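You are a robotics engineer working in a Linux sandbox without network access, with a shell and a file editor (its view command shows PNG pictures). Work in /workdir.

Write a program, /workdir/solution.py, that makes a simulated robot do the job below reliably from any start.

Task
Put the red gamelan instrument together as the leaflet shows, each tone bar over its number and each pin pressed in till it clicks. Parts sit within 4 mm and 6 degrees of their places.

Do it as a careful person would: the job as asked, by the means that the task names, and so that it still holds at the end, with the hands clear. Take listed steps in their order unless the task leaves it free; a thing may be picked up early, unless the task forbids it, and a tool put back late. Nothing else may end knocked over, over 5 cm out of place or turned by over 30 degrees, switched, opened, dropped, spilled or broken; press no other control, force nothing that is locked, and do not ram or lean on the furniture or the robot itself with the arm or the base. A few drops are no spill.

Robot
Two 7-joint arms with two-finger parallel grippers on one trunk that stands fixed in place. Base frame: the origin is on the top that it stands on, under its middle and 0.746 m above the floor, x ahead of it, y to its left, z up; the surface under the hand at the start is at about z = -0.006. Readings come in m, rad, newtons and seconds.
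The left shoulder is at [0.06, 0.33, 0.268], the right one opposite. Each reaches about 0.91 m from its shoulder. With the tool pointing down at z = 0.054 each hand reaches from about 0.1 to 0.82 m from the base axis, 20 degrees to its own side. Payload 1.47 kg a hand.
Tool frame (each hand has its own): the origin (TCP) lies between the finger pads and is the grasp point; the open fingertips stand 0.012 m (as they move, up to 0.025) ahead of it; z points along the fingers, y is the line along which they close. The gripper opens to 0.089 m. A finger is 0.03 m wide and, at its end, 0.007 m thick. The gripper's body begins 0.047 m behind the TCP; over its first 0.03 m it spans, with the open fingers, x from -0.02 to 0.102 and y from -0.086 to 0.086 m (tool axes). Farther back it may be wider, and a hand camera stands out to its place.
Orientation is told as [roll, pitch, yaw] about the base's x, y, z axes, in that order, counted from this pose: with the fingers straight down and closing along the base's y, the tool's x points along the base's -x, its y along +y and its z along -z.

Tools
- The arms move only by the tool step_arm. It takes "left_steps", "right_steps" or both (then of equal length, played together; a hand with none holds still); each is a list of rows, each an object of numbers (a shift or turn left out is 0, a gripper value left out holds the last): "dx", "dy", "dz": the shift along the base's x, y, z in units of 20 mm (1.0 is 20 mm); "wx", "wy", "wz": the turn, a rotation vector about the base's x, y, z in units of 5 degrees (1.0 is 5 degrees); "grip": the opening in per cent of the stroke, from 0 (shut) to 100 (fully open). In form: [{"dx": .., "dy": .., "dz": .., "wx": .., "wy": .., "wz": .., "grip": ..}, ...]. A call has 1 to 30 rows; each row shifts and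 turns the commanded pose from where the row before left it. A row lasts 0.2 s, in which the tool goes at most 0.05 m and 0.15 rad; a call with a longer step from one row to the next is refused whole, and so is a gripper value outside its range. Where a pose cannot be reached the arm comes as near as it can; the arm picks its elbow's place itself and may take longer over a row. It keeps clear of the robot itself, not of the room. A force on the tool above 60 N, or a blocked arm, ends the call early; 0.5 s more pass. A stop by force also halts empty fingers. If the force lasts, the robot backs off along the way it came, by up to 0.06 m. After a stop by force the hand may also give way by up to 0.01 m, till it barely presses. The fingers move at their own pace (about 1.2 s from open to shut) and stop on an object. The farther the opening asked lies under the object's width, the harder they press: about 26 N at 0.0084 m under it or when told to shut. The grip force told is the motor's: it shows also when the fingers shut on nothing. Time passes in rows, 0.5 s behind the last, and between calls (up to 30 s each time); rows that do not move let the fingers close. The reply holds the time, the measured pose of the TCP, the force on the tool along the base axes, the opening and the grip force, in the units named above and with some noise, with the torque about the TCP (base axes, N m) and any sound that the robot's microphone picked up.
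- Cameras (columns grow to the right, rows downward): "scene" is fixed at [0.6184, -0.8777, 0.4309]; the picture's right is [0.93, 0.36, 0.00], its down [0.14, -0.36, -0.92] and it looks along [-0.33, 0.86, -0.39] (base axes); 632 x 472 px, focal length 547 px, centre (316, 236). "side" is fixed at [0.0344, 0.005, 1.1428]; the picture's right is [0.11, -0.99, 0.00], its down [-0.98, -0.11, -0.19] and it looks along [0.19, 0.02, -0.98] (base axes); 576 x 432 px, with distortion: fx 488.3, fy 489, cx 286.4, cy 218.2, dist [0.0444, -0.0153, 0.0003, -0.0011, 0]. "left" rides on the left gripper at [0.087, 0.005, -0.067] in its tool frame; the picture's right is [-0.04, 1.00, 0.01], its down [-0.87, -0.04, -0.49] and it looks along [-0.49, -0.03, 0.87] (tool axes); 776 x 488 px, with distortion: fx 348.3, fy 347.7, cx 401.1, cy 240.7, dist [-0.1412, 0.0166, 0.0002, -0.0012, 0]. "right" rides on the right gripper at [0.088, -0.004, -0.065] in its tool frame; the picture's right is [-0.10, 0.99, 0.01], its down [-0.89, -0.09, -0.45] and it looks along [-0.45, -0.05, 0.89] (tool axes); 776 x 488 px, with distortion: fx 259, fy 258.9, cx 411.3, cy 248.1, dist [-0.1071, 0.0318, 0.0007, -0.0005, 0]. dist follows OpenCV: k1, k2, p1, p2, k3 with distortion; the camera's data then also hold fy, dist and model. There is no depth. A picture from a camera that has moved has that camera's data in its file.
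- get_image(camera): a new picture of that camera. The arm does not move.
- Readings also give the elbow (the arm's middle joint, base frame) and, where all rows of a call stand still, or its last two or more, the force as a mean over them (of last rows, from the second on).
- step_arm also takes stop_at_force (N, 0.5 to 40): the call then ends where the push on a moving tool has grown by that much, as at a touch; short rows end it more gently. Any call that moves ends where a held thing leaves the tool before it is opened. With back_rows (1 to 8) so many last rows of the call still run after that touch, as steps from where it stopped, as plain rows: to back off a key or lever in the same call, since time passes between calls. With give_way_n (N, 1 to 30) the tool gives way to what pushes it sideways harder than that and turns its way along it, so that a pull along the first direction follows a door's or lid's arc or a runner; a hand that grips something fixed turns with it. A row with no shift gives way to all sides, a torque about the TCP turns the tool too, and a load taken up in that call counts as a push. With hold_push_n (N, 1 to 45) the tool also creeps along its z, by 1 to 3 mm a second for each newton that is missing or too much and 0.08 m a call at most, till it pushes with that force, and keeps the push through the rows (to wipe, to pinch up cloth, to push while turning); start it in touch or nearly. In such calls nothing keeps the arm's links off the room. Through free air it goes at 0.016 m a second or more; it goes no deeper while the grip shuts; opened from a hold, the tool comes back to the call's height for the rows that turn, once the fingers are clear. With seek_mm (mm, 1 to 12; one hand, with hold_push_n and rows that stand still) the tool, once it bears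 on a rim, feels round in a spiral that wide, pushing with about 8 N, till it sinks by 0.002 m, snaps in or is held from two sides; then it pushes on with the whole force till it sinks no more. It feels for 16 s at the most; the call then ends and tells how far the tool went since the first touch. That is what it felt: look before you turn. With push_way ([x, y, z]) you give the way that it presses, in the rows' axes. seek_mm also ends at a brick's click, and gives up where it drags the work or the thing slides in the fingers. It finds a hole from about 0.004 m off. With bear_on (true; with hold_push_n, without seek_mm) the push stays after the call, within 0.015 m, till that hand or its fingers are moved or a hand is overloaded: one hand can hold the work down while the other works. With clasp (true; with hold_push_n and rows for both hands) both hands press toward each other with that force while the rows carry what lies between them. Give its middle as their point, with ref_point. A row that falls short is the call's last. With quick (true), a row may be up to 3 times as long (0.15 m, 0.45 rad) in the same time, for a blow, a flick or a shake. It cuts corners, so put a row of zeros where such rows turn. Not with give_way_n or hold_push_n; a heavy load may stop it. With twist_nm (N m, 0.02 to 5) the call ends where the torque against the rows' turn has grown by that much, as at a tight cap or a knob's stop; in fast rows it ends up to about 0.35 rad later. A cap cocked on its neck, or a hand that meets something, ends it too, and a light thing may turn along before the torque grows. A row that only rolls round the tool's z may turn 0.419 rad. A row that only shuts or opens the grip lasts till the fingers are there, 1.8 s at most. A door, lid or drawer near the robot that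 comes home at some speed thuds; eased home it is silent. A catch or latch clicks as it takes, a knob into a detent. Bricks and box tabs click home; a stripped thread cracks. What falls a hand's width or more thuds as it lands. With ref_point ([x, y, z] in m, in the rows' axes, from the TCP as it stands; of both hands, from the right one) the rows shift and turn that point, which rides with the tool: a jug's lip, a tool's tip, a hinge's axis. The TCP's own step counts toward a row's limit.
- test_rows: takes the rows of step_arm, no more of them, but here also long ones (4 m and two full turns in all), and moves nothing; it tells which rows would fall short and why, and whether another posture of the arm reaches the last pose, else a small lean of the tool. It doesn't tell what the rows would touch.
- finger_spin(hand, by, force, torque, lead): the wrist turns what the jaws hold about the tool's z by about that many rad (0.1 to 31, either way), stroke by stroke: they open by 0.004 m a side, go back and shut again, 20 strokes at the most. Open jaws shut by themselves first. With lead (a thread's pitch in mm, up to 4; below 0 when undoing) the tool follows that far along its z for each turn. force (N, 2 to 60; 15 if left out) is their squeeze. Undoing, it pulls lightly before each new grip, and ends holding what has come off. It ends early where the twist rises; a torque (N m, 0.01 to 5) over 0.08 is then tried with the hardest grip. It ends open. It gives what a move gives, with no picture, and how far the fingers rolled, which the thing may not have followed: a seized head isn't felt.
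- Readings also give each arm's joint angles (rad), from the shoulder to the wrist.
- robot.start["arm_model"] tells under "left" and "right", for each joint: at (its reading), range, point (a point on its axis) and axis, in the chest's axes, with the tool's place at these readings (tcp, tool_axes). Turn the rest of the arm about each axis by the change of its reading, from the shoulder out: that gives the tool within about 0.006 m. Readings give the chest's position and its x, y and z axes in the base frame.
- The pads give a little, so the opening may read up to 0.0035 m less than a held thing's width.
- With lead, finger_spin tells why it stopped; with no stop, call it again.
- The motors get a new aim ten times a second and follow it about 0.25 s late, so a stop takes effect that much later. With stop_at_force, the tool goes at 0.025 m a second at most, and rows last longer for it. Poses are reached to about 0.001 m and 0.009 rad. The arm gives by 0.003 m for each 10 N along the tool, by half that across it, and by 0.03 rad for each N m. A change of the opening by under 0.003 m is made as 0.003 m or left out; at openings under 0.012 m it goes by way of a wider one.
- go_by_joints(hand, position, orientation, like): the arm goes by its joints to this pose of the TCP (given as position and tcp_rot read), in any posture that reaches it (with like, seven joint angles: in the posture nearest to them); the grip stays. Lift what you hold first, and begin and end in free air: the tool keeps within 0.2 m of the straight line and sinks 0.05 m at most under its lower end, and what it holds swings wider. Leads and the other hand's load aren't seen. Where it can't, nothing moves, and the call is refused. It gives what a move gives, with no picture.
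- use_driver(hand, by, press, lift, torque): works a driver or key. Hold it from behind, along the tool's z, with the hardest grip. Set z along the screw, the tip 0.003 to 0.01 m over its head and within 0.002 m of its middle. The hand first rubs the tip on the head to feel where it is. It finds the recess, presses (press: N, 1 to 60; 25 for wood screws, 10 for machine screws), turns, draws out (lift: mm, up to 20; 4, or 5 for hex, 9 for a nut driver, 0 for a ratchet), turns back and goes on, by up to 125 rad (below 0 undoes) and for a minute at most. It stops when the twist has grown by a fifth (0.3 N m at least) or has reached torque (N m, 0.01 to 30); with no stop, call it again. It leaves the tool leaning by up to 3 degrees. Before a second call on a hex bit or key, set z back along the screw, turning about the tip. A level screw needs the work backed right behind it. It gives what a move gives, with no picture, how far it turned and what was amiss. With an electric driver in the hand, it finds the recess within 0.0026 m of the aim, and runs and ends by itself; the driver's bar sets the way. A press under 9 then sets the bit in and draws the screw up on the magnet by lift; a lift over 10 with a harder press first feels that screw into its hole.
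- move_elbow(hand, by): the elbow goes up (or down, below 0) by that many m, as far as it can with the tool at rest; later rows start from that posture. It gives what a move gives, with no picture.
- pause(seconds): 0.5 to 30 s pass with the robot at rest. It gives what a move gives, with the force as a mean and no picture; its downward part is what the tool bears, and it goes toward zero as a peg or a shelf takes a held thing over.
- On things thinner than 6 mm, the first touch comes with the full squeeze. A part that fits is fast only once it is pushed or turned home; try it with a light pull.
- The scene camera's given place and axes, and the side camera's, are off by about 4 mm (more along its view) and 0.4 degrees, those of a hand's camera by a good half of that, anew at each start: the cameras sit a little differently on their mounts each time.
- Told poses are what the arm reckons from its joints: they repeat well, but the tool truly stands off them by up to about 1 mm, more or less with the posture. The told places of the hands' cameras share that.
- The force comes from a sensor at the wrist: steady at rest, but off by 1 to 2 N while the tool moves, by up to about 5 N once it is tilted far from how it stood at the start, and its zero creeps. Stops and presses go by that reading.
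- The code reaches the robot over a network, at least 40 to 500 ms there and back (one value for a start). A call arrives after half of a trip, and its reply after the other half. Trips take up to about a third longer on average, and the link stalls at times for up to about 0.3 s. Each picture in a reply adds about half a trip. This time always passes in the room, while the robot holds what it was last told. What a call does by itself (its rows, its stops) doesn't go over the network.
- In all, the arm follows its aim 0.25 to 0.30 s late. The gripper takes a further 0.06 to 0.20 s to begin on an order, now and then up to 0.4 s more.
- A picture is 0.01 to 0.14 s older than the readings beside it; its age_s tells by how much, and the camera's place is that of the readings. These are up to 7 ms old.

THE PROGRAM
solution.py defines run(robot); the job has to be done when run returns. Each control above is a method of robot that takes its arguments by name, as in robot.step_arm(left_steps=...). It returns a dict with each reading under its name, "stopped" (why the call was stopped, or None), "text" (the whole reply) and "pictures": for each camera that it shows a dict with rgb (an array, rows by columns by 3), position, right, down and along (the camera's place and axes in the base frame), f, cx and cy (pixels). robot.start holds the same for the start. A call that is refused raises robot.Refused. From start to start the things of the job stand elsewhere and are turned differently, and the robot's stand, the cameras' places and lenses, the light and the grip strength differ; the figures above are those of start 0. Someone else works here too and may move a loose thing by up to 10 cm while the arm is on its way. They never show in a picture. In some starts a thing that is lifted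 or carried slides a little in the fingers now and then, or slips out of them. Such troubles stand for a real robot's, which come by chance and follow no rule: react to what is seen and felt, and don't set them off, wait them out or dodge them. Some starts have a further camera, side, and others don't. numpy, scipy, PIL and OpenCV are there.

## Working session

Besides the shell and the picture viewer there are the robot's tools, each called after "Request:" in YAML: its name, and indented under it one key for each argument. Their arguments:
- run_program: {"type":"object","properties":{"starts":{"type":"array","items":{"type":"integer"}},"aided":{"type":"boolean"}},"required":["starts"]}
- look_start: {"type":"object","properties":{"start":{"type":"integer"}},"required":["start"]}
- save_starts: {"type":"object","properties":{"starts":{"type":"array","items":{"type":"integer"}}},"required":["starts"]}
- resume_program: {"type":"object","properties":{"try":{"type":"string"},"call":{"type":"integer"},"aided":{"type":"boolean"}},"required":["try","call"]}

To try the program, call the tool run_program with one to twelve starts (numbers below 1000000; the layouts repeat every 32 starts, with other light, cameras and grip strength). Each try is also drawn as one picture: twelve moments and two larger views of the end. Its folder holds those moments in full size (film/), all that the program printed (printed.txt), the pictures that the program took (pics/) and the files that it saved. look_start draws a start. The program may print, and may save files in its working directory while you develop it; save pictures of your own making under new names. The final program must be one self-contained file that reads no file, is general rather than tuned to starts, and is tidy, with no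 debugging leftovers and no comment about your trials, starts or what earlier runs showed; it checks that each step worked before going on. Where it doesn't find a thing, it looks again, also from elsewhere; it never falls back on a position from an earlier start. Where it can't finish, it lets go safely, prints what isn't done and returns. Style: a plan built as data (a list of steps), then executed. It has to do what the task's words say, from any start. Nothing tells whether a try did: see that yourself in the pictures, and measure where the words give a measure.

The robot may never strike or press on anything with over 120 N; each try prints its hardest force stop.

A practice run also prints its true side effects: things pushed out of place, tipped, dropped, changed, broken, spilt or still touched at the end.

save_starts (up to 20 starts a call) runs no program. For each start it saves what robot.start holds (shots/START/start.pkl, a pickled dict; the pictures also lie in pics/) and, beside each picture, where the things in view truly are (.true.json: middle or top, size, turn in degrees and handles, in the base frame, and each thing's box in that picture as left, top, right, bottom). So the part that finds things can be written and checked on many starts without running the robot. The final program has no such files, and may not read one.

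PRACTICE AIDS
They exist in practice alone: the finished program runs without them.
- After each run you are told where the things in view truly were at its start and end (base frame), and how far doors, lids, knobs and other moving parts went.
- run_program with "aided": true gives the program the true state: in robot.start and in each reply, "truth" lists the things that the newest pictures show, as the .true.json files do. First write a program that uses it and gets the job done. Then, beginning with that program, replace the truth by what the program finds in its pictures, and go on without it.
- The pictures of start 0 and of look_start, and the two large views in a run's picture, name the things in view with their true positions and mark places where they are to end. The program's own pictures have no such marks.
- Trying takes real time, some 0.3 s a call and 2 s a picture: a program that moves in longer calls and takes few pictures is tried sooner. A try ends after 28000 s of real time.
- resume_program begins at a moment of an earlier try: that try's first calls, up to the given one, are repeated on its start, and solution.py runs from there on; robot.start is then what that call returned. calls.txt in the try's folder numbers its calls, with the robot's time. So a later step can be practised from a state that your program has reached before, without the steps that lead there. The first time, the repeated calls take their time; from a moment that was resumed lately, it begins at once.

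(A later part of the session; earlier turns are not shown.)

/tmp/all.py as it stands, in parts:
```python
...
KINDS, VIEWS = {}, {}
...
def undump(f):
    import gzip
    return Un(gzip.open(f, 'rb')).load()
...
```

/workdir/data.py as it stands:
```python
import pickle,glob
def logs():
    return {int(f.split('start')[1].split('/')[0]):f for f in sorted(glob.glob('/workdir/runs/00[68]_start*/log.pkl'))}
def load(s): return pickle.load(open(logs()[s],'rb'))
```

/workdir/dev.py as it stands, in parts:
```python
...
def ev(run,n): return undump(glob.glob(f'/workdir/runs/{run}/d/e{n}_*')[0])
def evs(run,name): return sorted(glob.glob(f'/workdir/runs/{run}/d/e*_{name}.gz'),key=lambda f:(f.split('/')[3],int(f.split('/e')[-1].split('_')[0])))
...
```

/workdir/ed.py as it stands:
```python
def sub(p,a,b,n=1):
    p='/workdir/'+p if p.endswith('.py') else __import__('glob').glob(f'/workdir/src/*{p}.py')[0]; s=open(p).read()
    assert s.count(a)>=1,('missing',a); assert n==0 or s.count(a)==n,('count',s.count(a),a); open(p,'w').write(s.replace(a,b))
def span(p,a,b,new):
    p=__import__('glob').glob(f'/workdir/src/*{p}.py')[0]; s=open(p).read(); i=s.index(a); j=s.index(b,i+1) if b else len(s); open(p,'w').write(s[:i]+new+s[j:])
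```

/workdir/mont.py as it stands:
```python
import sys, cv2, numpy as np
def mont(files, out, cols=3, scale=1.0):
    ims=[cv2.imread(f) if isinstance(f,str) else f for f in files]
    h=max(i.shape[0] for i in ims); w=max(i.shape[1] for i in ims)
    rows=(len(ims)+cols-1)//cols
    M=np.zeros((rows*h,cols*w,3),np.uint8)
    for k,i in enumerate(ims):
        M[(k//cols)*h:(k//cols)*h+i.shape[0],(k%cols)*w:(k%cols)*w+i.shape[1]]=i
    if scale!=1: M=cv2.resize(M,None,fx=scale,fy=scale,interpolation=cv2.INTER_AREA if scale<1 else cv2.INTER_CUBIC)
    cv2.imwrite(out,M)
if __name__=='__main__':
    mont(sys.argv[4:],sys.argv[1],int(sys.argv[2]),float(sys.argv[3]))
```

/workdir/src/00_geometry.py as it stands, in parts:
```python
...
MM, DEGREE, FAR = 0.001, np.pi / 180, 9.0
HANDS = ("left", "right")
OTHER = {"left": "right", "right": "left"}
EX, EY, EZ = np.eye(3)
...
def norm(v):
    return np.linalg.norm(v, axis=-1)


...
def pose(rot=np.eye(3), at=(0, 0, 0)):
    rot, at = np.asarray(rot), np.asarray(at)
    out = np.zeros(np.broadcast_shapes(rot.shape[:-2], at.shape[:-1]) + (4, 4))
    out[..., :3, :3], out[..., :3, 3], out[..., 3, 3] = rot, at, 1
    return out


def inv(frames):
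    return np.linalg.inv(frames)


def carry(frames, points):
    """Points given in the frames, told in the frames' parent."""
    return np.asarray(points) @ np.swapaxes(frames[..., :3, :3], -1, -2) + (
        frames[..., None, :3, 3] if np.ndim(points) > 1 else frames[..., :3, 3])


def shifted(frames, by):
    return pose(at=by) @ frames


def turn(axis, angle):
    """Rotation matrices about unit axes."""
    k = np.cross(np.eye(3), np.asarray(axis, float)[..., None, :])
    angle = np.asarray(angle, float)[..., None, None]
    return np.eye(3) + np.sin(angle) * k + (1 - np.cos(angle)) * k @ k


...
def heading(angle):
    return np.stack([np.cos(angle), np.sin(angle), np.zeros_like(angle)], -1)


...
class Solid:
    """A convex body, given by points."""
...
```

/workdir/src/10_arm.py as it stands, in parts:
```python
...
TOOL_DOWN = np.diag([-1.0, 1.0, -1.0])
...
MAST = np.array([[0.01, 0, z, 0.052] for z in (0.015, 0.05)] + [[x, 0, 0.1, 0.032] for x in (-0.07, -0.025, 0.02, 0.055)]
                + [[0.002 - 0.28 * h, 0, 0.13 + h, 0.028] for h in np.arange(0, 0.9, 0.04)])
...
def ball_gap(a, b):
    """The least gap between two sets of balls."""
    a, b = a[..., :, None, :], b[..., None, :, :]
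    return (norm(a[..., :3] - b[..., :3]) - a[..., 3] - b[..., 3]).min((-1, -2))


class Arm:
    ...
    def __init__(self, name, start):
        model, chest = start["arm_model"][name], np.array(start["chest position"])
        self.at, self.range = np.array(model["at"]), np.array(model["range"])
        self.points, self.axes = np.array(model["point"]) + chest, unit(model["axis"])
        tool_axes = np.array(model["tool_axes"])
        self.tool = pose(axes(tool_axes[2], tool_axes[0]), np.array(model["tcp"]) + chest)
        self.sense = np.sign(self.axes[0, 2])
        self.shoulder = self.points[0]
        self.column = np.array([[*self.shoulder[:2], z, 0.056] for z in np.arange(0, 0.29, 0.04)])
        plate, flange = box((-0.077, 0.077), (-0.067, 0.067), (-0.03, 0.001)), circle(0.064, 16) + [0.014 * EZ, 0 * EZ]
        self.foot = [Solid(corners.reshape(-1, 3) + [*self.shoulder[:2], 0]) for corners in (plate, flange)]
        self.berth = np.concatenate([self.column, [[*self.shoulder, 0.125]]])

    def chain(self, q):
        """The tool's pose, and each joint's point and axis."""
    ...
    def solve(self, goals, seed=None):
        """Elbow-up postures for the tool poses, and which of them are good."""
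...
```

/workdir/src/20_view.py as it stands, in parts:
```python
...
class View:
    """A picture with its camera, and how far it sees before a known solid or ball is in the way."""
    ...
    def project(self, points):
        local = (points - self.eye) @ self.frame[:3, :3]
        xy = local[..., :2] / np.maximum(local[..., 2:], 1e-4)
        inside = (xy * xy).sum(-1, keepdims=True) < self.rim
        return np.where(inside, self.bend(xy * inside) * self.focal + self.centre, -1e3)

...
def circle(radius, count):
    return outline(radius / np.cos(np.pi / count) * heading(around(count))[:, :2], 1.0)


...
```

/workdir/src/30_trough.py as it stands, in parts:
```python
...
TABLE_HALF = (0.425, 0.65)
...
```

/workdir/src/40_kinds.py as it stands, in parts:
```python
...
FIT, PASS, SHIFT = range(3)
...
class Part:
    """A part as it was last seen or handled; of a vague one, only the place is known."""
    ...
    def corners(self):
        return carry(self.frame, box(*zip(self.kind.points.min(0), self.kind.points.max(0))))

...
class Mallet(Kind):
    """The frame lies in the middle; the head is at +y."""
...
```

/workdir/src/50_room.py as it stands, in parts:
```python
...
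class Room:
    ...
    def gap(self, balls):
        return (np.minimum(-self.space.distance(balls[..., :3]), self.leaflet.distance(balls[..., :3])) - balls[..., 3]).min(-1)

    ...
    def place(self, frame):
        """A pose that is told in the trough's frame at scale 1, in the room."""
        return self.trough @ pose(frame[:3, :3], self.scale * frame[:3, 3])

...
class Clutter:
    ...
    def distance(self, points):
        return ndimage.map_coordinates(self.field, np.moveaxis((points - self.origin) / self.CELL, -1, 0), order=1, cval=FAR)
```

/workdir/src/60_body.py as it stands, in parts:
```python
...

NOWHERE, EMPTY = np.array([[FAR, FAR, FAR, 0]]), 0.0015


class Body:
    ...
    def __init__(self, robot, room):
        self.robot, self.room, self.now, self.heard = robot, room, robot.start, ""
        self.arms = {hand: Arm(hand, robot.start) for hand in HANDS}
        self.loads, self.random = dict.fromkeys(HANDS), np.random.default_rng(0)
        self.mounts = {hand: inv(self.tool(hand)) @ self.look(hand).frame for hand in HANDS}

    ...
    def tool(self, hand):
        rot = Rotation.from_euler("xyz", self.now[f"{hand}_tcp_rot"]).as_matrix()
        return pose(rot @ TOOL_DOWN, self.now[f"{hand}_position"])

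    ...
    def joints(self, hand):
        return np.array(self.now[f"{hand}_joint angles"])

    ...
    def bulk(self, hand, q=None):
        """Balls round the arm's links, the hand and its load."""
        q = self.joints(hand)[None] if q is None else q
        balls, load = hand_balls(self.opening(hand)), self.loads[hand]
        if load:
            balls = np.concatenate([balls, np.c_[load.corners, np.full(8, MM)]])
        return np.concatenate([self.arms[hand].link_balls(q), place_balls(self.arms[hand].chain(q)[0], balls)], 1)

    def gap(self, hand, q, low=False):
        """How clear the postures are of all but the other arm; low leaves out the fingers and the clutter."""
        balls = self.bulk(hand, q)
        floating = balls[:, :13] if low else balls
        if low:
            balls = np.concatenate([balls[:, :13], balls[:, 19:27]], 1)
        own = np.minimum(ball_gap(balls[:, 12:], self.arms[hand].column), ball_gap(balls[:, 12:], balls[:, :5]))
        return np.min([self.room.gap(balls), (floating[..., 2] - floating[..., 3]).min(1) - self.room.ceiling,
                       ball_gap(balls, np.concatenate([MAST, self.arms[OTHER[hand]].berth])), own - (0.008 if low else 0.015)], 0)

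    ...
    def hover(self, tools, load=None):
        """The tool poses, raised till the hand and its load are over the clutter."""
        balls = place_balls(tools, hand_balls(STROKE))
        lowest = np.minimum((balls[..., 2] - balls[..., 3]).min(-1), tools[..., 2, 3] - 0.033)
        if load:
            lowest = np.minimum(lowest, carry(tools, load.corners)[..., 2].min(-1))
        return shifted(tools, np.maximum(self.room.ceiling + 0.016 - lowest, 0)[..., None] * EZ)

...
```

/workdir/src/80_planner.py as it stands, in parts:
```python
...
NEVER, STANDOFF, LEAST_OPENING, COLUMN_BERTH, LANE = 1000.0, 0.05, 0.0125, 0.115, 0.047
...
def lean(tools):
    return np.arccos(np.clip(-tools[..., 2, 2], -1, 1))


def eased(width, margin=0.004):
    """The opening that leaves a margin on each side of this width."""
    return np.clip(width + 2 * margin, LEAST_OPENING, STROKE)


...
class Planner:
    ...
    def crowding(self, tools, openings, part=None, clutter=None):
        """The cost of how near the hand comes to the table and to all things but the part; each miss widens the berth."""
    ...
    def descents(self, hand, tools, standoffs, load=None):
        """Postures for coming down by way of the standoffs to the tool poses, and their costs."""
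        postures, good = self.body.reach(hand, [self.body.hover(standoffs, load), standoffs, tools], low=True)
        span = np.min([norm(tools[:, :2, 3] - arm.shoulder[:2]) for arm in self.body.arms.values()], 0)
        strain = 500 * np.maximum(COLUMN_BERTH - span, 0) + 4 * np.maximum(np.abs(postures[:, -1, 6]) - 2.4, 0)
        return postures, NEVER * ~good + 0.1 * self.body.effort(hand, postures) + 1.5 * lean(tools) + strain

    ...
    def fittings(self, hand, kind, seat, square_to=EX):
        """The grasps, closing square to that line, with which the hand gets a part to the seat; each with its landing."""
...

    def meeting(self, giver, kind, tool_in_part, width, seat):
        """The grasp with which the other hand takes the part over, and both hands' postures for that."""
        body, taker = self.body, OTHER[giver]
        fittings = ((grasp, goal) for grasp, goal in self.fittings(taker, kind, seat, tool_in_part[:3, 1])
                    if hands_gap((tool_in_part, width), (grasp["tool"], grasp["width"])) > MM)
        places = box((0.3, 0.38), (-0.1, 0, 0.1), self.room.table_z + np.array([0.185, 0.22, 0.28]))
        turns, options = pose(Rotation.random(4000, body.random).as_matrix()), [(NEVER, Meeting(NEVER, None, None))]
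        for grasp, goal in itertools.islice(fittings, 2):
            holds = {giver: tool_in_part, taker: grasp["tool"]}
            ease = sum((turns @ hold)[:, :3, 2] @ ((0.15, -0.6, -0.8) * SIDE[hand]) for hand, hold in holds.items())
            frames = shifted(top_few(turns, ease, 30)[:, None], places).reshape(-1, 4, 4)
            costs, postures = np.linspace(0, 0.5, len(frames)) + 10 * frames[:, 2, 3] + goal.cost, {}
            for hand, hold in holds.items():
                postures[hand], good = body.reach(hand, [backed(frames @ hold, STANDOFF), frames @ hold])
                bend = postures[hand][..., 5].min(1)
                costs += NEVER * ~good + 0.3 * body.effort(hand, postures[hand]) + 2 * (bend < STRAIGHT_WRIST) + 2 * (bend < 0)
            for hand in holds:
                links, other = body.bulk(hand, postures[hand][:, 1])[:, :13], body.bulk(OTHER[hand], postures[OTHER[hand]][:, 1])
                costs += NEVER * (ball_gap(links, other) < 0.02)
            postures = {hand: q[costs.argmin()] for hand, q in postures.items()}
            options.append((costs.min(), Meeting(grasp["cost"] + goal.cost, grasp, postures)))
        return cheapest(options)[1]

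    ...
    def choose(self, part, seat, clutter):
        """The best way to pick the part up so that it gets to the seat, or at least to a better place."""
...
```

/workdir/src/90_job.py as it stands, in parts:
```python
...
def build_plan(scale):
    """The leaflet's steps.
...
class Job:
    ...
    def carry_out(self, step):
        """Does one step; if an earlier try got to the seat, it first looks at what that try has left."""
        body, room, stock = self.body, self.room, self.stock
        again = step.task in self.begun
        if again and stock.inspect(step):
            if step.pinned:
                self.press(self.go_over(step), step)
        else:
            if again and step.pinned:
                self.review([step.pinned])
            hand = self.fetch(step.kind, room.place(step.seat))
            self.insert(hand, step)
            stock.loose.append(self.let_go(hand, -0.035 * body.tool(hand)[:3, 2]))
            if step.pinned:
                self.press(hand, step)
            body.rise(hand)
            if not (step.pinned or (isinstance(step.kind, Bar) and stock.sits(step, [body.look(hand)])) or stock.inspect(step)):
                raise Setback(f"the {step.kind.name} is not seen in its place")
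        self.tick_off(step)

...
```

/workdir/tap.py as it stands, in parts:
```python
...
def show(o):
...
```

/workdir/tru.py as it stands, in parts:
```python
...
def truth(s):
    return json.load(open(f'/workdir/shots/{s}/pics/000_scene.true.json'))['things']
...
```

```bash
cd /workdir && ls runs/030_start115/film runs/030_start115 | head -40; cat > /tmp/a.py <<'EOF'
from dev import *
c=ev('030_start115',167); job=c['job']; B=job.body; A=B.arms['left']
print(B.joints('left'),B.joints('right'),B.tool('right')[:3,3])
for q in ([0.785, -0.644, -0.279, 2.7, -0.386, 1.222, 1.78],[0.548, -0.682, -0.459, 2.63, -0.19, 1.236, 1.808]):
    q=np.array([q]); print(A.chain(q)[1][0]); 
    L=B.bulk('left',q)[0]; R=B.bulk('right')[0]
    print('gap to other arm',ball_gap(L,R),'gap',B.gap('left',q), 'fore-col',ball_gap(L[7:13],A.column), 'fore-upper',ball_gap(L[8:13],L[:3]))
print(A.range)
EOF
./py /tmp/a.py; cat src/50_room.py | sed -n 1,75p
```

```text
runs/030_start115:
calls.txt
d
film
film.png
joints.txt
log.txt
pics
printed.txt
solution.py
texts.txt

runs/030_start115/film:
00_0s.png
01_42s.png
02_154s.png
03_245s.png
04_384s.png
05_732s.png
06_902s.png
07_1237s.png
08_1522s.png
09_1881s.png
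10_2571s.png
11_2804s.png
[ 0.785 -0.644 -0.279  2.7   -0.386  1.222  1.78 ] [-0.752 -0.503 -0.014  1.473 -0.009  2.171  0.098] [ 0.216 -0.485  0.561]
[[ 0.06   0.33   0.268]
 [ 0.06   0.33   0.268]
 [-0.064  0.454  0.502]
 [-0.026  0.436  0.533]
 [ 0.252  0.243  0.436]
 [ 0.252  0.243  0.436]
 [ 0.308  0.216  0.33 ]]
gap to other arm 0.3918805076147506 gap [0.009] fore-col 0.1169779349945706 fore-upper 0.07106642794301178
[[ 0.06   0.33   0.268]
 [ 0.06   0.33   0.268]
 [-0.098  0.426  0.496]
 [-0.054  0.427  0.525]
 [ 0.28   0.345  0.456]
 [ 0.28   0.345  0.456]
 [ 0.343  0.317  0.354]]
gap to other arm 0.4971672145766665 gap [0.019] fore-col 0.13761666539990441 fore-upper 0.0765787479825706
[[-3.054  3.054]
 [-2.025  2.059]
 [-3.054  3.054]
 [-0.052  3.159]
 [-3.054  3.054]
 [-1.658  3.107]
 [-3.054  3.054]]
# --------------------------------------------------------------------------
# The room
# --------------------------------------------------------------------------

WIDE = (30, 20, 14, 10, 6, 3)


def level_poses(xs, ys, z, degrees):
    x, y, yaw = combos(xs, ys, degrees)
    return pose(turn(EZ, yaw * DEGREE), np.c_[x, y, np.full_like(x, z)])


def locate(shape, views, frames, width):
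    """The best of these poses of a large thing, slid on the level to where it matches."""
    frames = top_few(frames, shape.match(views[:3], frames, width), 5)
    frames, scores = shape.climb(views, frames, np.geomspace(width, 0.006, 12), LEVEL)
    if scores.max() < 0.25:
        raise Setback("the table, the trough or the leaflet is not in sight")
    return frames[scores.argmax()]


def trace(shape, views, frame, spread, reaches):
    """The frame, shifted, turned on the level and scaled to fit the edges; and their share."""
    def moved(params):
        return pose(turn(EZ, params[3]) @ frame[:3, :3] * (1 + params[4]), frame[:3, 3] + params[:3])

    params, share = fit_edges(views, lambda params, _: carry(moved(params), shape.segments), shape.paint.tint, spread, reaches)
    return moved(params), share


class Room:
    """The furniture, and the trough with what is fitted to it. Till they are measured, narrow bounds hold."""

    def __init__(self):
        self.trough, self.table, self.page, self.scale, self.table_z = None, None, None, 1.0, 0.0
        self.space = Solid(box((-0.7, 0.64), (-0.8, 0.52), (-1, 2)))
        self.leaflet = Solid(np.concatenate([box((0.46, 1), (-1, 1), [0]), box((0.62, 1), (-1, 1), [0.29])]))
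        self.camera_fixes, self.fitted = {}, {}

    @property
    def ceiling(self):
        """Nothing on the table but the leaflet reaches this high."""
        return self.table_z + 0.135 * self.scale

    @property
    def seated(self):
        return [Part(step.kind, self.place(step.seat)) for step in self.fitted.values()]

    @property
    def fixtures(self):
        return [self.leaflet] + [Solid(carry(self.trough, self.scale * corners)) for corners in trough_boxes()]

    @property
    def screens(self):
        """The solids that hide things from the cameras, once these are calibrated."""
        tops = [Solid(np.concatenate([part.corners, part.corners + 0.003 * EZ])) for part in self.seated]
        return self.fixtures[:2] + tops if self.camera_fixes else []

    def gap(self, balls):
        return (np.minimum(-self.space.distance(balls[..., :3]), self.leaflet.distance(balls[..., :3])) - balls[..., 3]).min(-1)

    def on_table(self, points, margin=0.0):
        return (np.abs(carry(inv(self.table), points)[..., :2]) < np.array(TABLE_HALF) - margin).all(-1)

    def find_trough(self, views):
        frames = level_poses(np.arange(0.2, 0.46, 0.025), np.arange(-0.33, 0.34, 0.03), 0.05, np.arange(-122, -57, 8))
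        rough = locate(TROUGH_TOP, views, frames, 0.025)
        scales, x, z = combos(np.arange(0.88, 1.13, 0.02), np.arange(-0.028, 0.029, 0.004), (-0.007, 0, 0.007))
        frames = rough @ pose(at=np.c_[x, 0 * x, z])
        best = TROUGH.match(views, frames @ pose(scales[:, None, None] * np.eye(3)), 0.005).argmax()
        self.trough, self.scale = frames[best], scales[best]
        self.fit_trough(views)

    def fit_trough(self, views):
        """Fits the trough's place and size together with how each hand camera truly sits."""
```

```bash
cd /workdir && sed -n 75,135p src/50_room.py; cat > /tmp/a.py <<'EOF'
from dev import *
c=ev('030_start115',167); job=c['job']; B=job.body; A=B.arms['left']; R=job.room
print('table',R.table, TABLE_HALF)
for q in ([0.785, -0.644, -0.279, 2.7, -0.386, 1.222, 1.78],[0.548, -0.682, -0.459, 2.63, -0.19, 1.236, 1.808]):
    q=np.array([q]); L=B.bulk('left',q)[0]
    print(np.c_[L,-R.space.distance(L[:,:3])-L[:,3]][:13])
print(vars(R.space))
EOF
./py /tmp/a.py; grep -A12 '^969 \|^967 ' runs/030_start115/texts.txt | grep 'left_joint\|elbow\|time'
```

```text
        """Fits the trough's place and size together with how each hand camera truly sits."""
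        def model(params, view):
            fix = nudge(params[5:].reshape(2, 6)[HANDS.index(view.camera)])
            trough = self.trough @ pose(turn(EZ, params[3]) * (self.scale + params[4]), params[:3])
            return carry(view.frame @ inv(view.frame @ fix) @ trough, TROUGH.segments)

        spread = np.r_[0.01, 0.01, 0.01, 0.03, 0.03, np.tile([0.002, 0.002, 0.003, 0.005, 0.005, 0.005], 2)]
        params, share = fit_edges([v for v in views if v.camera in HANDS], model, TROUGH.paint.tint, spread, (8, 6, 4, 3, 2, 2))
        if share < 0.6:
            raise Setback("the trough does not show clearly")
        self.trough, self.scale = self.trough @ pose(turn(EZ, params[3]), params[:3]), self.scale + params[4]
        self.table_z = self.trough[2, 3] - TROUGH_HEIGHT * self.scale
        return nudge(params[5:].reshape(2, 6))

    def calibrate(self, views):
        """Finds each hand camera's true seat and, from the leaflet's white, its colour cast."""
        paper = carry(self.page, box(np.linspace(-0.19, 0.19, 20), np.linspace(0.01, 0.21, 10), [0.003]))
        for hand, fix in zip(HANDS, self.fit_trough(views)):
            own = [view for view in views if view.camera == hand]
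            whites = np.concatenate([view.colour(paper[view.sees(paper)]) for view in own] + [np.ones((1, 3))])
            self.camera_fixes[hand] = fix, np.exp(PAPER - np.median(whites - whites.mean(1, keepdims=True), 0))
            for view in own:
                view.correct(*self.camera_fixes[hand])

    def find_furniture(self, views):
        """The table, whose far edge and left end have walls near them, and the leaflet on its easel."""
        near = np.arange(-0.09, 0.1, 0.03)
        frames = level_poses(self.trough[0, 3] + near, self.trough[1, 3] + near, self.table_z, np.arange(-12, 13, 3))
        self.table, _ = trace(TABLE, views, locate(TABLE, views, frames, 0.04), (0.03, 0.03, 1e-5, 0.02, 1e-5), WIDE)
        self.space = Solid(carry(self.table, box((-1.1, TABLE_HALF[0] - 0.005), (-0.95, TABLE_HALF[1] + 0.08), (-1, 2))))
        feet = level_poses(np.arange(-0.2, 0.21, 0.02), np.arange(0.15, 0.36, 0.012), -0.05 * self.scale, np.arange(-16, 17, 4))
        frames = np.concatenate([self.trough @ feet @ pose(size * turn(EX, LEAFLET_SLOPE)) for size in (0.98, 1.06)])
        self.page, _ = trace(LEAFLET, views, locate(LEAFLET, views, frames, 0.025), (0.01, 0.01, 0.002, 0.02, 0.05), WIDE)
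        face = carry(self.page, LEAFLET.segments[:, 0])
        back = face - 0.02 * unit(self.page[:3, 2] * [1, 1, 0])
        self.leaflet = Solid(np.concatenate([face, back, face - 0.02 * self.page[:3, 1], back * [1, 1, 0] - 0.02 * EZ]))

    def place(self, frame):
        """A pose that is told in the trough's frame at scale 1, in the room."""
        return self.trough @ pose(frame[:3, :3], self.scale * frame[:3, 3])

    def trough_drift(self, views, reach=0.0):
        """The move that takes the trough to where these views show it: about where it was, or within reach of that.

        Several views can do without the mortises, which the scrolls may cover.
        """
        shape = TROUGH if len(views) == 1 else PLAIN_TROUGH
        frame = known = self.trough @ pose(self.scale * np.eye(3))
        if reach:
            near = np.arange(-reach, reach, 0.02)
            frame = locate(TROUGH_TOP, views, frame @ level_poses(near, near, 0, range(-30, 31, 6)), 0.02)
            frame, _ = trace(shape, views, frame, (0.01, 0.01, 1e-5, 0.03, 1e-5), WIDE[2:])
        seen, share = trace(shape, views, frame, (0.002, 0.002, 1e-5, 0.005, 1e-5), (8, 5, 3, 2))
        if share < 0.32:
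            raise Setback("the trough is not where it was")
        return seen @ inv(known)

    def follow_trough(self, views, reach=0.0):
        """Takes over the trough's place from several views, if it has moved by more than they may err."""
        moved = self.trough_drift(views, reach) @ self.trough
        if norm(carry(moved - self.trough, TROUGH.middles)).max() > 0.0015:
table [[ 0.999  0.035  0.     0.282]
 [-0.035  0.999  0.    -0.236]
 [ 0.     0.     1.    -0.009]
 [ 0.     0.     0.     1.   ]] (0.425, 0.65)
[[ 0.103  0.373  0.268  0.06   0.068]
 [ 0.081  0.401  0.315  0.055  0.045]
 [ 0.032  0.401  0.362  0.075  0.027]
 [-0.017  0.407  0.413  0.055  0.042]
 [-0.05   0.42   0.463  0.055  0.031]
 [-0.026  0.436  0.533  0.06   0.009]
 [-0.057  0.386  0.543  0.055  0.065]
 [ 0.049  0.348  0.567  0.065  0.089]
 [ 0.126  0.339  0.522  0.05   0.11 ]
 [ 0.168  0.282  0.481  0.06   0.156]
 [ 0.252  0.243  0.436  0.055  0.197]
 [ 0.222  0.211  0.429  0.05   0.235]
 [ 0.308  0.196  0.418  0.055  0.242]]
[[ 0.091  0.381  0.268  0.06   0.059]
 [ 0.062  0.405  0.314  0.055  0.042]
 [ 0.013  0.394  0.359  0.075  0.034]
 [-0.038  0.39   0.409  0.055  0.06 ]
 [-0.072  0.395  0.459  0.055  0.056]
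 [-0.054  0.427  0.525  0.06   0.019]
 [-0.065  0.37   0.542  0.055  0.081]
 [ 0.046  0.38   0.571  0.065  0.057]
 [ 0.123  0.395  0.528  0.05   0.054]
 [ 0.188  0.354  0.498  0.06   0.083]
 [ 0.28   0.345  0.456  0.055  0.094]
 [ 0.269  0.302  0.461  0.05   0.142]
 [ 0.352  0.324  0.443  0.055  0.112]]
{'corners': array([[-0.85 , -1.147, -1.009],
       [-0.85 , -1.147,  1.991],
       [-0.792,  0.532, -1.009],
       [-0.792,  0.532,  1.991],
       [ 0.669, -1.201, -1.009],
       [ 0.669, -1.201,  1.991],
       [ 0.727,  0.478, -1.009],
       [ 0.727,  0.478,  1.991]]), 'normals': array([[-0.999,  0.035,  0.   ],
       [-0.035, -0.999, -0.   ],
       [ 0.   ,  0.   , -1.   ],
       [ 0.   ,  0.   ,  1.   ],
       [ 0.035,  0.999,  0.   ],
       [ 0.999, -0.035, -0.   ]]), 'offsets': array([-0.81 , -1.176, -1.009, -1.991, -0.504, -0.71 ])}
967 time: 1986.3
left_joint angles: [0.716, -0.333, -0.218, 2.491, -0.26, 1.258, 2.21]
left_elbow: [0.0321, 0.37, 0.562]
969 time: 1988.5
left_joint angles: [0.634, -0.6, -0.487, 2.571, -0.206, 1.246, 1.861]
left_elbow: [-0.0281, 0.4251, 0.5359]
```

View /workdir/runs/030_start115/film/09_1881s.png

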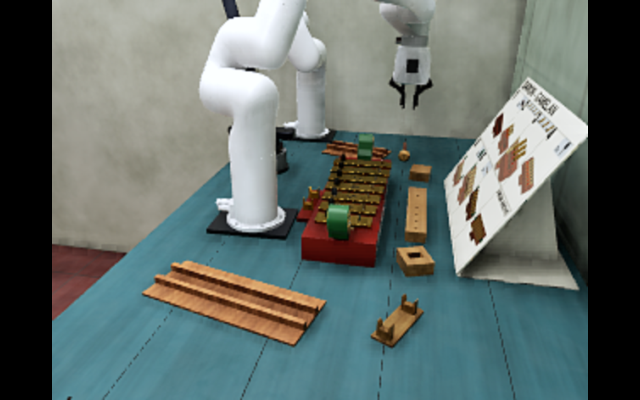

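```bash
cd /workdir && cat > /tmp/a.py <<'EOF'
from dev import *
c=ev('030_start115',167); job=c['job']; B=job.body; A=B.arms['left']; R=job.room
v=[v for v in job.stock.overviews]
print([x.camera for x in v])
import json
print(sorted(os.listdir('runs/030_start115/pics'))[:12])
cam,pic=None,None
for n in range(1,20):
    f=f'runs/030_start115/d/v{n}.pkl'
    if os.path.exists(f):
        cam,pic=pickle.load(open(f,'rb'))
        if cam=='scene': break
pic['rgb']=cv2.imdecode(pic['rgb'],1)
V=View(cam,pic,[],MAST[:1]); V.raw=pic['rgb']
im=None
for off,col in ((0.08,(0,0,255)),(0.04,(0,255,0)),(0.12,(255,0,0))):
    xs=np.linspace(-1.5,0.4,40); P=carry(R.table,np.c_[xs,np.full(40,TABLE_HALF[1]+off),np.full(40,-0.74)])
    if im is None: im=cv2.resize(np.ascontiguousarray(V.raw[...,::-1]),None,fx=2,fy=2,interpolation=cv2.INTER_CUBIC)
    for p in V.project(P): cv2.circle(im,tuple(((p+0.5)*2).astype(int)),1,col,-1)
cv2.imwrite('v/a.png',im)
EOF
./py /tmp/a.py
```

```text
['right', 'right', 'right', 'right', 'right', 'right', 'right', 'left', 'left', 'left', 'left', 'right', 'left', 'right']
['000_left.json', '000_left.png', '000_right.json', '000_right.png', '000_scene.json', '000_scene.png', '000_side.json', '000_side.png', '001_left.json', '001_left.png', '002_right.json', '002_right.png']
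```

View /workdir/v/a.png

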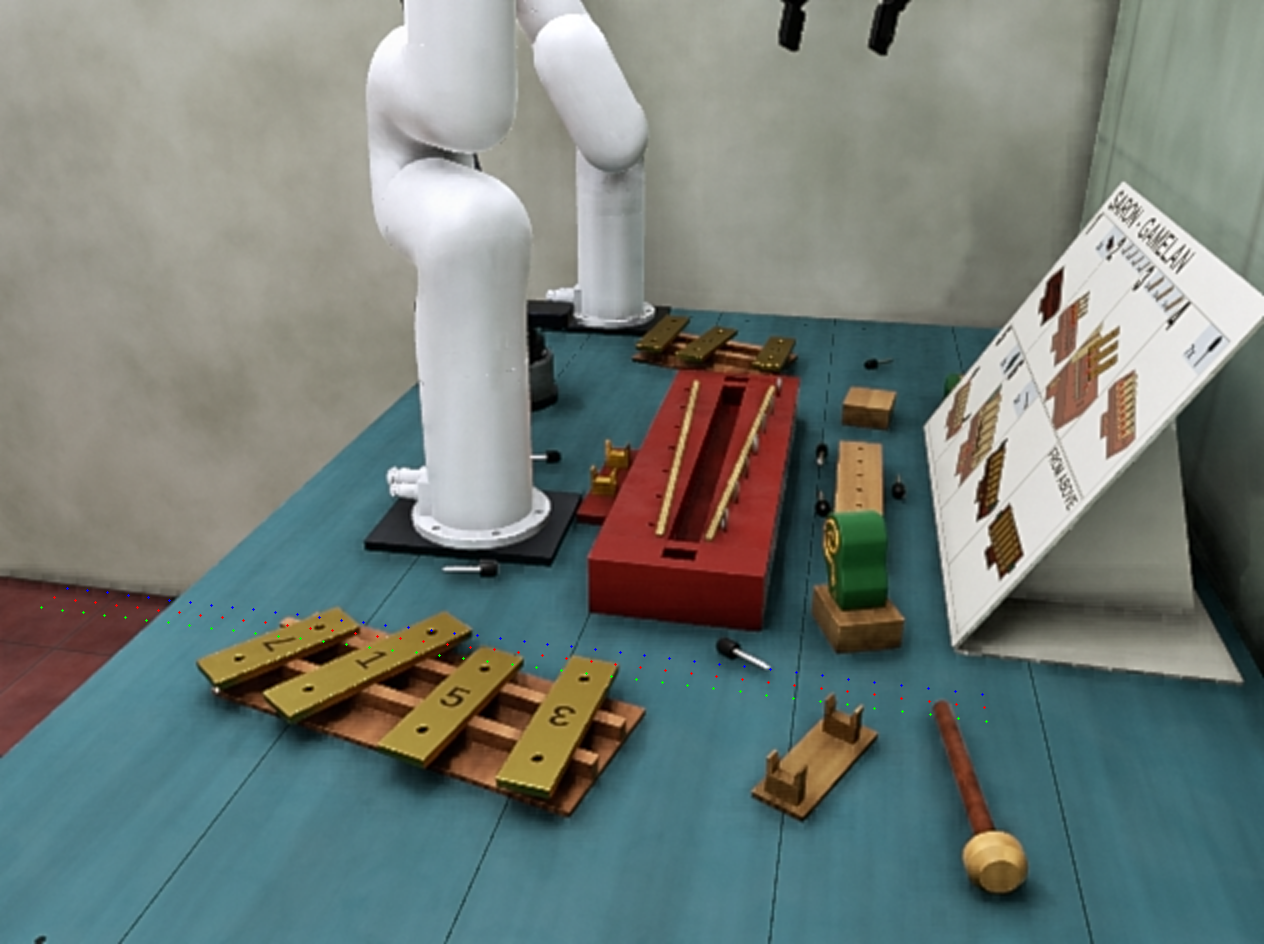

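```bash
cd /workdir && sed -n '/def pinches/,/^$/p' src/40_kinds.py; cat > exp/mal.py <<'EOF'
from dev import *
run,e=sys.argv[1].split(':')
c=ev(run,e); job=c['job']; B=job.body; R=job.room; P=job.planner
step=build_plan(R.scale)[-1]; kind=step.kind; seat=R.place(step.seat); print('seat',seat[:3,3],R.scale)
for hand in HANDS:
    A=B.arms[hand]
    for g in kind.grasps[kind.grasps['use']==FIT][::int(sys.argv[2])]:
        tools=seat@kind.spins@g['tool']; tools=tools[lean(tools)<=float(sys.argv[3])]
        load=Part(kind,inv(g['tool'])); so=shifted(tools,STANDOFF*EZ); st=[B.hover(so,load),so,tools]
        q,ok=A.solve(st[0]); out=[ok*1,B.gap(hand,q)*1e3]
        for s in st[1:]:
            q,ok=A.solve(s,q); out+=[ok*1,B.gap(hand,q,True)*1e3]
        cr=P.crowding(tools,np.full(len(tools),eased(g['width'])))
        _,dc=P.descents(hand,tools,so,load)
        print(hand,'grasp at',g['tool'][:3,3]*1e3,'x',g['tool'][:3,0],'cost',g['cost'])
        for k in range(len(tools)): print('   z',tools[k,:3,2].round(2),'|',*[f'{o[k]:.0f}' for o in out],f'crowd {cr[k]:.1f} desc {dc[k]:.1f}',q[k].round(2))
EOF
./py exp/mal.py 030_start115:144 1000 0.8; ./py - <<'EOF'
from dev import *
k=Mallet(1.0); g=k.grasps[k.grasps['use']==FIT]; print(len(g))
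for x in g[:12]: print(x['tool'][:3,3],x['tool'][:3,0],x['tool'][:3,2],x['cost'])
EOF
```

```text
    def pinches(self, use, y, depth, x=(0,), roll=(0,), yaw=(0,), tilt=(0,), slide=(0,), toll=0):
        """Grasps that come from +z and close along x, but for these mm and degrees; first values are best."""
        lists = y, depth, x, roll, yaw, tilt, slide
        y, depth, x, roll, yaw, tilt, slide = values = np.array(combos(*lists), float)
        cost = toll + np.array([0.03, 0.25, 0.03, 0, 0.003, 0.005, 0.06]) @ np.abs(values - values[:, :1])
        rot = turn(EY, roll * DEGREE) @ turn(EZ, yaw * DEGREE) @ turn(EX, tilt * DEGREE) @ axes(-EZ, EY)
        tips = pose(rot, np.c_[x, y, 0 * x] * MM * self.scale) @ pose(at=np.c_[slide, 0 * x, depth] * MM * self.scale)
        tips = np.concatenate([tips, tips @ HALF_TURN])
        local = carry(inv(tips), self.points)
        between_pads = (np.abs(local[..., 0]) < FINGER_HALF + 0.0015) & (local[..., 2] < 0.002)
        low, high = local[..., 1].min(1, where=between_pads, initial=FAR), local[..., 1].max(1, where=between_pads, initial=-FAR)
        grasps = np.zeros(len(tips), GRASP)
        grasps["use"], grasps["cost"], grasps["width"] = use, np.tile(cost, 2), np.clip(high - low, 0, STROKE)
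        grasps["tool"] = tips @ pose(at=np.c_[0 * low, (low + high) / 2, -tip_reach(grasps["width"])])
        return grasps[(high > low) & (high - low < STROKE - 0.01)]

seat [ 0.164 -0.225  0.023] 0.9329780159611647
left grasp at [ 0.    13.062 18.491] x [0. 1. 0.] cost 0.0
   z [ 0.  0. -1.] | 1 -48 1 -36 1 -41 crowd 0.1 desc 1000.2 [ 1.39  0.59  0.    1.78  0.    0.77 -0.21]
   z [ 0.17 -0.01 -0.98] | 1 -66 1 -59 1 -69 crowd 0.1 desc 1000.4 [ 1.44  0.58  0.    1.81 -0.26  0.74  0.03]
   z [ 0.34 -0.01 -0.94] | 1 -82 1 -74 1 -84 crowd 3.8 desc 1000.7 [ 1.5   0.59  0.    1.82 -0.51  0.76  0.28]
   z [ 0.5  -0.02 -0.87] | 1 -97 1 -77 1 -78 crowd 1006.6 desc 1001.0 [ 1.56  0.62  0.    1.8  -0.73  0.85  0.49]
   z [ 0.64 -0.02 -0.77] | 1 -109 1 -67 1 -55 crowd 1006.6 desc 1001.3 [ 1.63  0.67  0.    1.77 -0.9   0.96  0.66]
   z [-0.64  0.02 -0.77] | 1 -4 1 37 1 50 crowd 1028.4 desc 1001.2 [ 1.14  0.86  0.    1.41  0.64  1.3  -0.77]
   z [-0.5   0.02 -0.87] | 1 -13 1 23 1 30 crowd 1028.4 desc 1001.0 [ 1.21  0.76  0.    1.53  0.53  1.13 -0.7 ]
   z [-0.34  0.01 -0.94] | 1 -21 1 8 1 6 crowd 1028.4 desc 1000.7 [ 1.27  0.68  0.    1.63  0.4   0.98 -0.58]
   z [-0.17  0.01 -0.98] | 1 -31 1 -12 1 -8 crowd 1028.4 desc 1000.4 [ 1.33  0.63  0.    1.72  0.22  0.86 -0.42]
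right grasp at [ 0.    13.062 18.491] x [0. 1. 0.] cost 0.0
   z [ 0.  0. -1.] | 1 5 0 20 0 -15 crowd 0.1 desc 1000.4 [ 0.73 -1.99  0.    3.13  0.    1.73  2.31]
   z [ 0.17 -0.01 -0.98] | 0 -12 0 -16 0 -26 crowd 0.1 desc 1001.6 [ 1.05 -1.99  0.    3.13 -0.16  1.84  2.59]
   z [ 0.34 -0.01 -0.94] | 0 -27 0 -24 0 -33 crowd 3.8 desc 1003.5 [ 1.57 -1.99  0.    3.13 -0.39  2.01  3.01]
   z [ 0.5  -0.02 -0.87] | 0 -44 0 -29 0 -32 crowd 1006.6 desc 1002.8 [ 2.11 -1.99  0.    3.13 -0.56  2.22 -2.87]
   z [ 0.64 -0.02 -0.77] | 1 -60 0 -36 0 -32 crowd 1006.6 desc 1001.7 [ 2.43 -1.99  0.    3.13 -0.6   2.34 -2.62]
   z [-0.64  0.02 -0.77] | 1 21 1 67 1 50 crowd 1028.4 desc 1.4 [ 0.34 -0.08  0.    2.84  0.27  1.06  1.73]
   z [-0.5   0.02 -0.87] | 1 17 1 54 1 54 crowd 1028.4 desc 1.2 [ 0.4  -0.29  0.    2.98  0.26  0.95  1.8 ]
   z [-0.34  0.01 -0.94] | 1 15 1 41 1 41 crowd 1028.4 desc 0.9 [ 0.48 -0.54  0.    3.12  0.22  0.88  1.92]
   z [-0.17  0.01 -0.98] | 1 11 0 41 0 68 crowd 1028.4 desc 1000.7 [ 0.58 -0.92  0.    3.13  0.13  0.93  2.11]
60
[0.    0.014 0.018] [0. 1. 0.] [ 0.  0. -1.] 0.0
[-0.003  0.014  0.018] [0. 1. 0.] [ 0.174  0.    -0.985] 0.0
[0.003 0.014 0.018] [0. 1. 0.] [-0.174  0.    -0.985] 0.0
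[-0.006  0.014  0.017] [0. 1. 0.] [ 0.342  0.    -0.94 ] 0.0
[0.006 0.014 0.017] [0. 1. 0.] [-0.342  0.    -0.94 ] 0.0
[0.    0.014 0.02 ] [0. 1. 0.] [ 0.  0. -1.] 0.5
[-0.003  0.014  0.02 ] [0. 1. 0.] [ 0.174  0.    -0.985] 0.5
[0.003 0.014 0.02 ] [0. 1. 0.] [-0.174  0.    -0.985] 0.5
[-0.007  0.014  0.019] [0. 1. 0.] [ 0.342  0.    -0.94 ] 0.5
[0.007 0.014 0.019] [0. 1. 0.] [-0.342  0.    -0.94 ] 0.5
[0.    0.008 0.018] [0. 1. 0.] [ 0.  0. -1.] 0.18
[-0.003  0.008  0.018] [0. 1. 0.] [ 0.174  0.    -0.985] 0.18
```

```bash
cd /workdir && cat tru.py | head -30; ls shots | tr '\n' ' '; cat > /tmp/a.py <<'EOF'
from dev import *
for d in sorted(glob.glob('runs/*_start*')):
    s=int(d.split('start')[1])
    if s%32 not in (19,): continue
    fs=evs(d[5:],'carry_out')
    print(d,len(fs))
    if os.path.exists(d+'/printed.txt'): print(open(d+'/printed.txt').read()[-300:])
    try:
        c=undump(fs[0]); R=c['job'].room; print(R.trough[:3,3],R.scale)
    except Exception as e: print('x',e)
EOF
./py /tmp/a.py
```

```text
import json,glob,pickle
def truth(s):
    return json.load(open(f'/workdir/shots/{s}/pics/000_scene.true.json'))['things']
def start(s): return pickle.load(open(f'/workdir/shots/{s}/start.pkl','rb'))
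0 1 10 11 12 13 14 15 16 17 18 19 2 20 21 22 23 24 25 26 27 28 29 3 30 31 4 49 5 56 6 7 8 9 runs/027_start83 26
click home
Trying to press in the pin of tone bar 5: the pin does not go in
Not done: press in the pin of tone bar 5; press in the pin of tone bar 6; press in the pin of tone bar 7; fit the left scroll; fit the right scroll; lay the mallet in its cradles
real 3300 cpu 312 sim 2233 calls 1177 MB 344

[ 0.265 -0.235  0.044] 0.9323539715000063
runs/030_start115 26
e mallet in its cradles: the mallet slipped
Trying to lay the mallet in its cradles: no mallet could be fetched
Trying to lay the mallet in its cradles: no mallet could be fetched
Trying to lay the mallet in its cradles: no mallet could be fetched
halted
real 3715 cpu 367 sim 2804 calls 1313 MB 348

[ 0.264 -0.235  0.043] 0.9329780159611647
```

```bash
cd /workdir && cat > exp/seats.py <<'EOF'
from dev import *
import tru,copy
c=ev('030_start115',144); job=c['job']; B=job.body; R=job.room; P=job.planner; job.stock.loose=[]
T0=R.trough.copy(); sp=R.space.corners.copy(); lf=R.leaflet.corners.copy()
rng=np.random.default_rng(1)
for s in ([int(a) for a in sys.argv[1:]] or range(32)):
    t=next(t for t in tru.truth(s) if 'trough' in t['name'])
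    sc=t['size'][0]/0.49; yaw=np.radians(t['yaw'])
    F=pose(turn(EZ,yaw),[*t['centre'][:2],t['foot_top_z'][0]+0.0555*sc])@pose(at=[0,0.025*sc,0])
    R.trough,R.scale,R.table_z=F,sc,t['foot_top_z'][0]; M=F@inv(T0)
    R.space=Solid(sp+F[:3,3]-T0[:3,3]); R.leaflet=Solid(carry(M,lf)); R.fitted={}
    out=[]
    for step in build_plan(sc):
        o=''
        for h in HANDS:
            g=list(itertools.islice(P.fittings(h,step.kind,R.place(step.seat)),3))
            o+='-' if not g else h[0] if min(x[1].cost for x in g)<4 else h[0].upper()
        out.append(o); R.fitted[step.task]=step
    seat=R.place(step.seat)[:3,3]
    print(s,F[:2,3],' '.join(out),'mallet span',min(norm((seat-a.shoulder)[:2]) for a in B.arms.values()).round(3),flush=True)
    KINDS.clear()
EOF
time ./py exp/seats.py
```

```text
0 [0.323 0.015] lr lr lr lr lr lr lr lr lr lr lr lr lr lr lr lr lr mallet span 0.342
1 [0.316 0.18 ] lr lr lr lr lr lr lr lr lr lr lr lr lr lr lr lr -r mallet span 0.206
2 [ 0.313 -0.2  ] lr lr lr lr lr lr -r lr lr lr lr lr lr lr lr lr l- mallet span 0.2
3 [0.305 0.215] l- lr lr lr lr lr lr l- lr lr lr lr lr lr lr lr -r mallet span 0.187
4 [0.335 0.051] lr lr lr lr lr lr lr lr lr lr lr lr lr lr lr lr lr mallet span 0.321
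5 [0.33 0.18] l- lr lr lr lr lr lr lr lr lr lr lr lr lr lr lr lr mallet span 0.211
6 [0.284 0.17 ] lr lr lr lr lr lr lr lr lr lr lr lr lr lr lr lr -r mallet span 0.204
7 [ 0.298 -0.006] lr lr lr lr lr lr lr lr lr lr lr lr lr lr lr lr lr mallet span 0.353
8 [0.353 0.078] lr lr lr lr lr lr lr lr lr lr lr lr lr lr lr lr lr mallet span 0.309
9 [ 0.35 -0.06] lr lr lr lr lr lr lr lr lr lr lr lr lr lr lr lr lr mallet span 0.337
10 [0.339 0.01 ] lr lr lr lr lr lr lr lr lr lr lr lr lr lr lr lr lr mallet span 0.365
11 [0.357 0.168] lr lr lr lr lr lr lr lr lr lr lr lr lr lr lr lr lr mallet span 0.242
12 [0.292 0.182] lr lr lr lr lr lr lr lr lr lr lr lr lr lr lr lr -r mallet span 0.196
13 [ 0.312 -0.203] lr lr lr lr lr lr -r lr lr lr lr lr lr lr lr lr l- mallet span 0.205
14 [ 0.358 -0.17 ] lr lr lr lr lr lr -r lr lr lr lr lr lr lr lr lr lr mallet span 0.253
15 [0.312 0.119] lr lr lr lr lr lr lr lr lr lr lr lr lr lr lr lr lr mallet span 0.252
16 [ 0.318 -0.158] lr lr lr lr lr lr lr lr lr lr lr lr lr lr lr lr lr mallet span 0.227
17 [ 0.341 -0.174] lr lr lr lr lr lr -r lr lr lr lr lr lr lr lr lr lr mallet span 0.231
18 [0.277 0.124] lr lr lr lr lr lr lr lr lr lr lr lr lr lr l- lr lr mallet span 0.232
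19 [ 0.264 -0.235] lr lr lr lr lr -r -r lr lr lr lr lr lr lr lr -r -- mallet span 0.148
20 [0.289 0.007] lr lr lr lr lr lr lr lr lr lr lr lr lr lr lr lr lr mallet span 0.342
21 [0.31  0.047] lr lr lr lr lr lr lr lr lr lr lr lr lr lr lr lr lr mallet span 0.307
22 [0.276 0.11 ] lr lr lr lr lr lr lr lr lr lr lr lr lr lr l- lr lr mallet span 0.248
23 [0.336 0.136] lr lr lr lr lr lr lr lr lr lr lr lr lr lr lr lr lr mallet span 0.257
24 [0.33  0.196] l- lr lr lr lr lr lr lr lr lr lr lr lr lr lr lr lr mallet span 0.215
25 [ 0.295 -0.111] lr lr lr lr lr lr lr lr lr lr lr lr lr lr lr lr lr mallet span 0.275
26 [0.327 0.174] lr lr lr lr lr lr lr lr lr lr lr lr lr lr lr lr lr mallet span 0.22
27 [ 0.295 -0.195] lr lr lr lr lr lr -r lr lr lr lr lr lr lr lr -r l- mallet span 0.204
28 [0.34  0.196] l- lr lr lr lr lr lr lr lr lr lr lr lr lr lr lr lr mallet span 0.218
29 [0.314 0.021] lr lr lr lr lr lr lr lr lr lr lr lr lr lr lr lr lr mallet span 0.338
30 [ 0.355 -0.113] lr lr lr lr lr lr lr lr lr lr lr lr lr lr lr lr lr mallet span 0.291
31 [0.335 0.203] l- lr lr lr lr lr lr lr lr lr lr lr lr lr lr lr -r mallet span 0.205
real	1m59.276s
user	1m56.925s
sys	0m2.304s
```

```bash
cd /workdir && cat > /tmp/e.py <<'EOF'
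from ed import *
sub('arm','''        self.berth = np.concatenate([self.column, [[*self.shoulder, 0.125]]])
''','')
sub('body','''NOWHERE, EMPTY = np.array([[FAR, FAR, FAR, 0]]), 0.0015
''','''NOWHERE, EMPTY = np.array([[FAR, FAR, FAR, 0]]), 0.0015
SHOULDER_BERTHS = 0.125, 0.105, 0.085, 0.065
''')
sub('body','''        self.loads, self.random = dict.fromkeys(HANDS), np.random.default_rng(0)
''','''        self.loads, self.berth, self.random = dict.fromkeys(HANDS), SHOULDER_BERTHS[0], np.random.default_rng(0)
''')
sub('body','''        balls = self.bulk(hand, q)
        floating''','''        balls, other = self.bulk(hand, q), self.arms[OTHER[hand]]
        trunk = np.concatenate([MAST, other.column, [[*other.shoulder, self.berth]]])
        floating''')
sub('body','''ball_gap(balls, np.concatenate([MAST, self.arms[OTHER[hand]].berth])), own''','''ball_gap(balls, trunk), own''')
sub('planner','''    def meeting(self, giver''','''    def allow_for(self, kind, seat):
        """Keeps each arm as far from the other's shoulder as it can, if a part of this kind is to get to the seat."""
        for self.body.berth in SHOULDER_BERTHS:
            if any(next(self.fittings(hand, kind, seat), None) for hand in HANDS):
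                break

    def meeting(self, giver''')
sub('job','''        again = step.task in self.begun
''','''        again = step.task in self.begun
        self.planner.allow_for(step.kind, room.place(step.seat))
''')
EOF
PYTHONPATH=. python3 /tmp/e.py; grep -n berth src/*.py tap.py | cut -c1-150; cat > /tmp/a.py <<'EOF'
from dev import *
c=ev('030_start115',144); job=c['job']; B=job.body; R=job.room; P=job.planner; B.berth=0.125
step=build_plan(R.scale)[-1]; kind=step.kind; seat=R.place(step.seat)
t=time.time(); P.allow_for(kind,seat); print(B.berth,time.time()-t)
t=time.time(); way=P.choose(*c['args']); print(show(way),time.time()-t, way.postures)
for hand in HANDS:
  for g,goal in itertools.islice(P.fittings(hand,kind,seat),3):
    print(hand,g['tool'][:3,3],g['tool'][:3,0],show(goal),goal.postures[-1])
    balls=B.bulk(hand,np.linspace(goal.postures[:-1],goal.postures[1:],12).reshape(-1,7)).reshape(-1,4)
    arm=B.arms[OTHER[hand]]
    for r in (0.22,0.3,0.42):
      for z in (0.36,0.56):
        ang=np.arange(-30,151,15)*DEGREE
        q,_=arm.solve(pose(TOOL_DOWN,arm.shoulder*[1,1,0]+r*heading(ang*np.sign(arm.shoulder[1]))+z*EZ))
        print('  ',r,z,(ball_gap(B.bulk(OTHER[hand],q),balls)*1e3).round(),(B.gap(OTHER[hand],q)>0.02)*1)
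    break
EOF
./py /tmp/a.py
```

```text
src/60_body.py:15:        self.loads, self.berth, self.random = dict.fromkeys(HANDS), SHOULDER_BERTHS[0], np.random.default_rng(0)
src/60_body.py:57:        trunk = np.concatenate([MAST, other.column, [[*other.shoulder, self.berth]]])
src/80_planner.py:48:        """The cost of how near the hand comes to the table and to all things but the part; each miss widens the berth."""
src/80_planner.py:95:        for self.body.berth in SHOULDER_BERTHS:
0.085 3.292695999145508
Way(8.2 right use 2 c 0.0 w 12 o 24) 4.056433916091919 [[-0.655  0.196  0.     1.997 -0.063  0.904 -2.279]
 [-0.658  0.347  0.     2.079 -0.08   0.67  -2.259]
 [-0.666  0.461  0.     2.081 -0.094  0.555 -2.249]]
left [-0.006  0.007  0.017] [ 0. -1.  0.] Goal(2.4 lean 0) [1.388 0.578 0.    1.807 0.    0.756 2.926]
   0.22 0.36 [ -46.  -27.   -6.  -19.  -28.  -31.  -35.  -46.  -56.  -84.  -96. -103.  -78.] [1 1 1 1 1 1 1 1 1 1 1 1 1]
   0.22 0.56 [ 23.   9.  -6. -19. -28. -31. -36. -38. -46. -52. -50. -53. -47.] [1 1 1 1 1 1 1 1 1 1 1 1 1]
   0.3 0.36 [  3.   9.  -6. -19. -28. -31. -36. -40. -50. -59. -59. -69. -60.] [1 1 1 1 1 1 1 1 1 1 1 1 1]
   0.3 0.56 [ 23.   9.  -6. -19. -28. -31. -35. -31. -32. -31. -26. -18. -10.] [1 1 1 1 1 1 1 1 1 1 1 1 1]
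   0.42 0.36 [ 23.   9.  -6. -19. -28. -31. -33. -27. -26. -22. -17.  -8.   1.] [1 1 1 1 1 1 1 1 1 1 1 1 1]
   0.42 0.56 [-15. -22. -26. -26. -33. -32. -31. -27. -17.  -3.  12.  28.  42.] [1 1 1 1 1 1 1 1 1 1 1 1 1]
```

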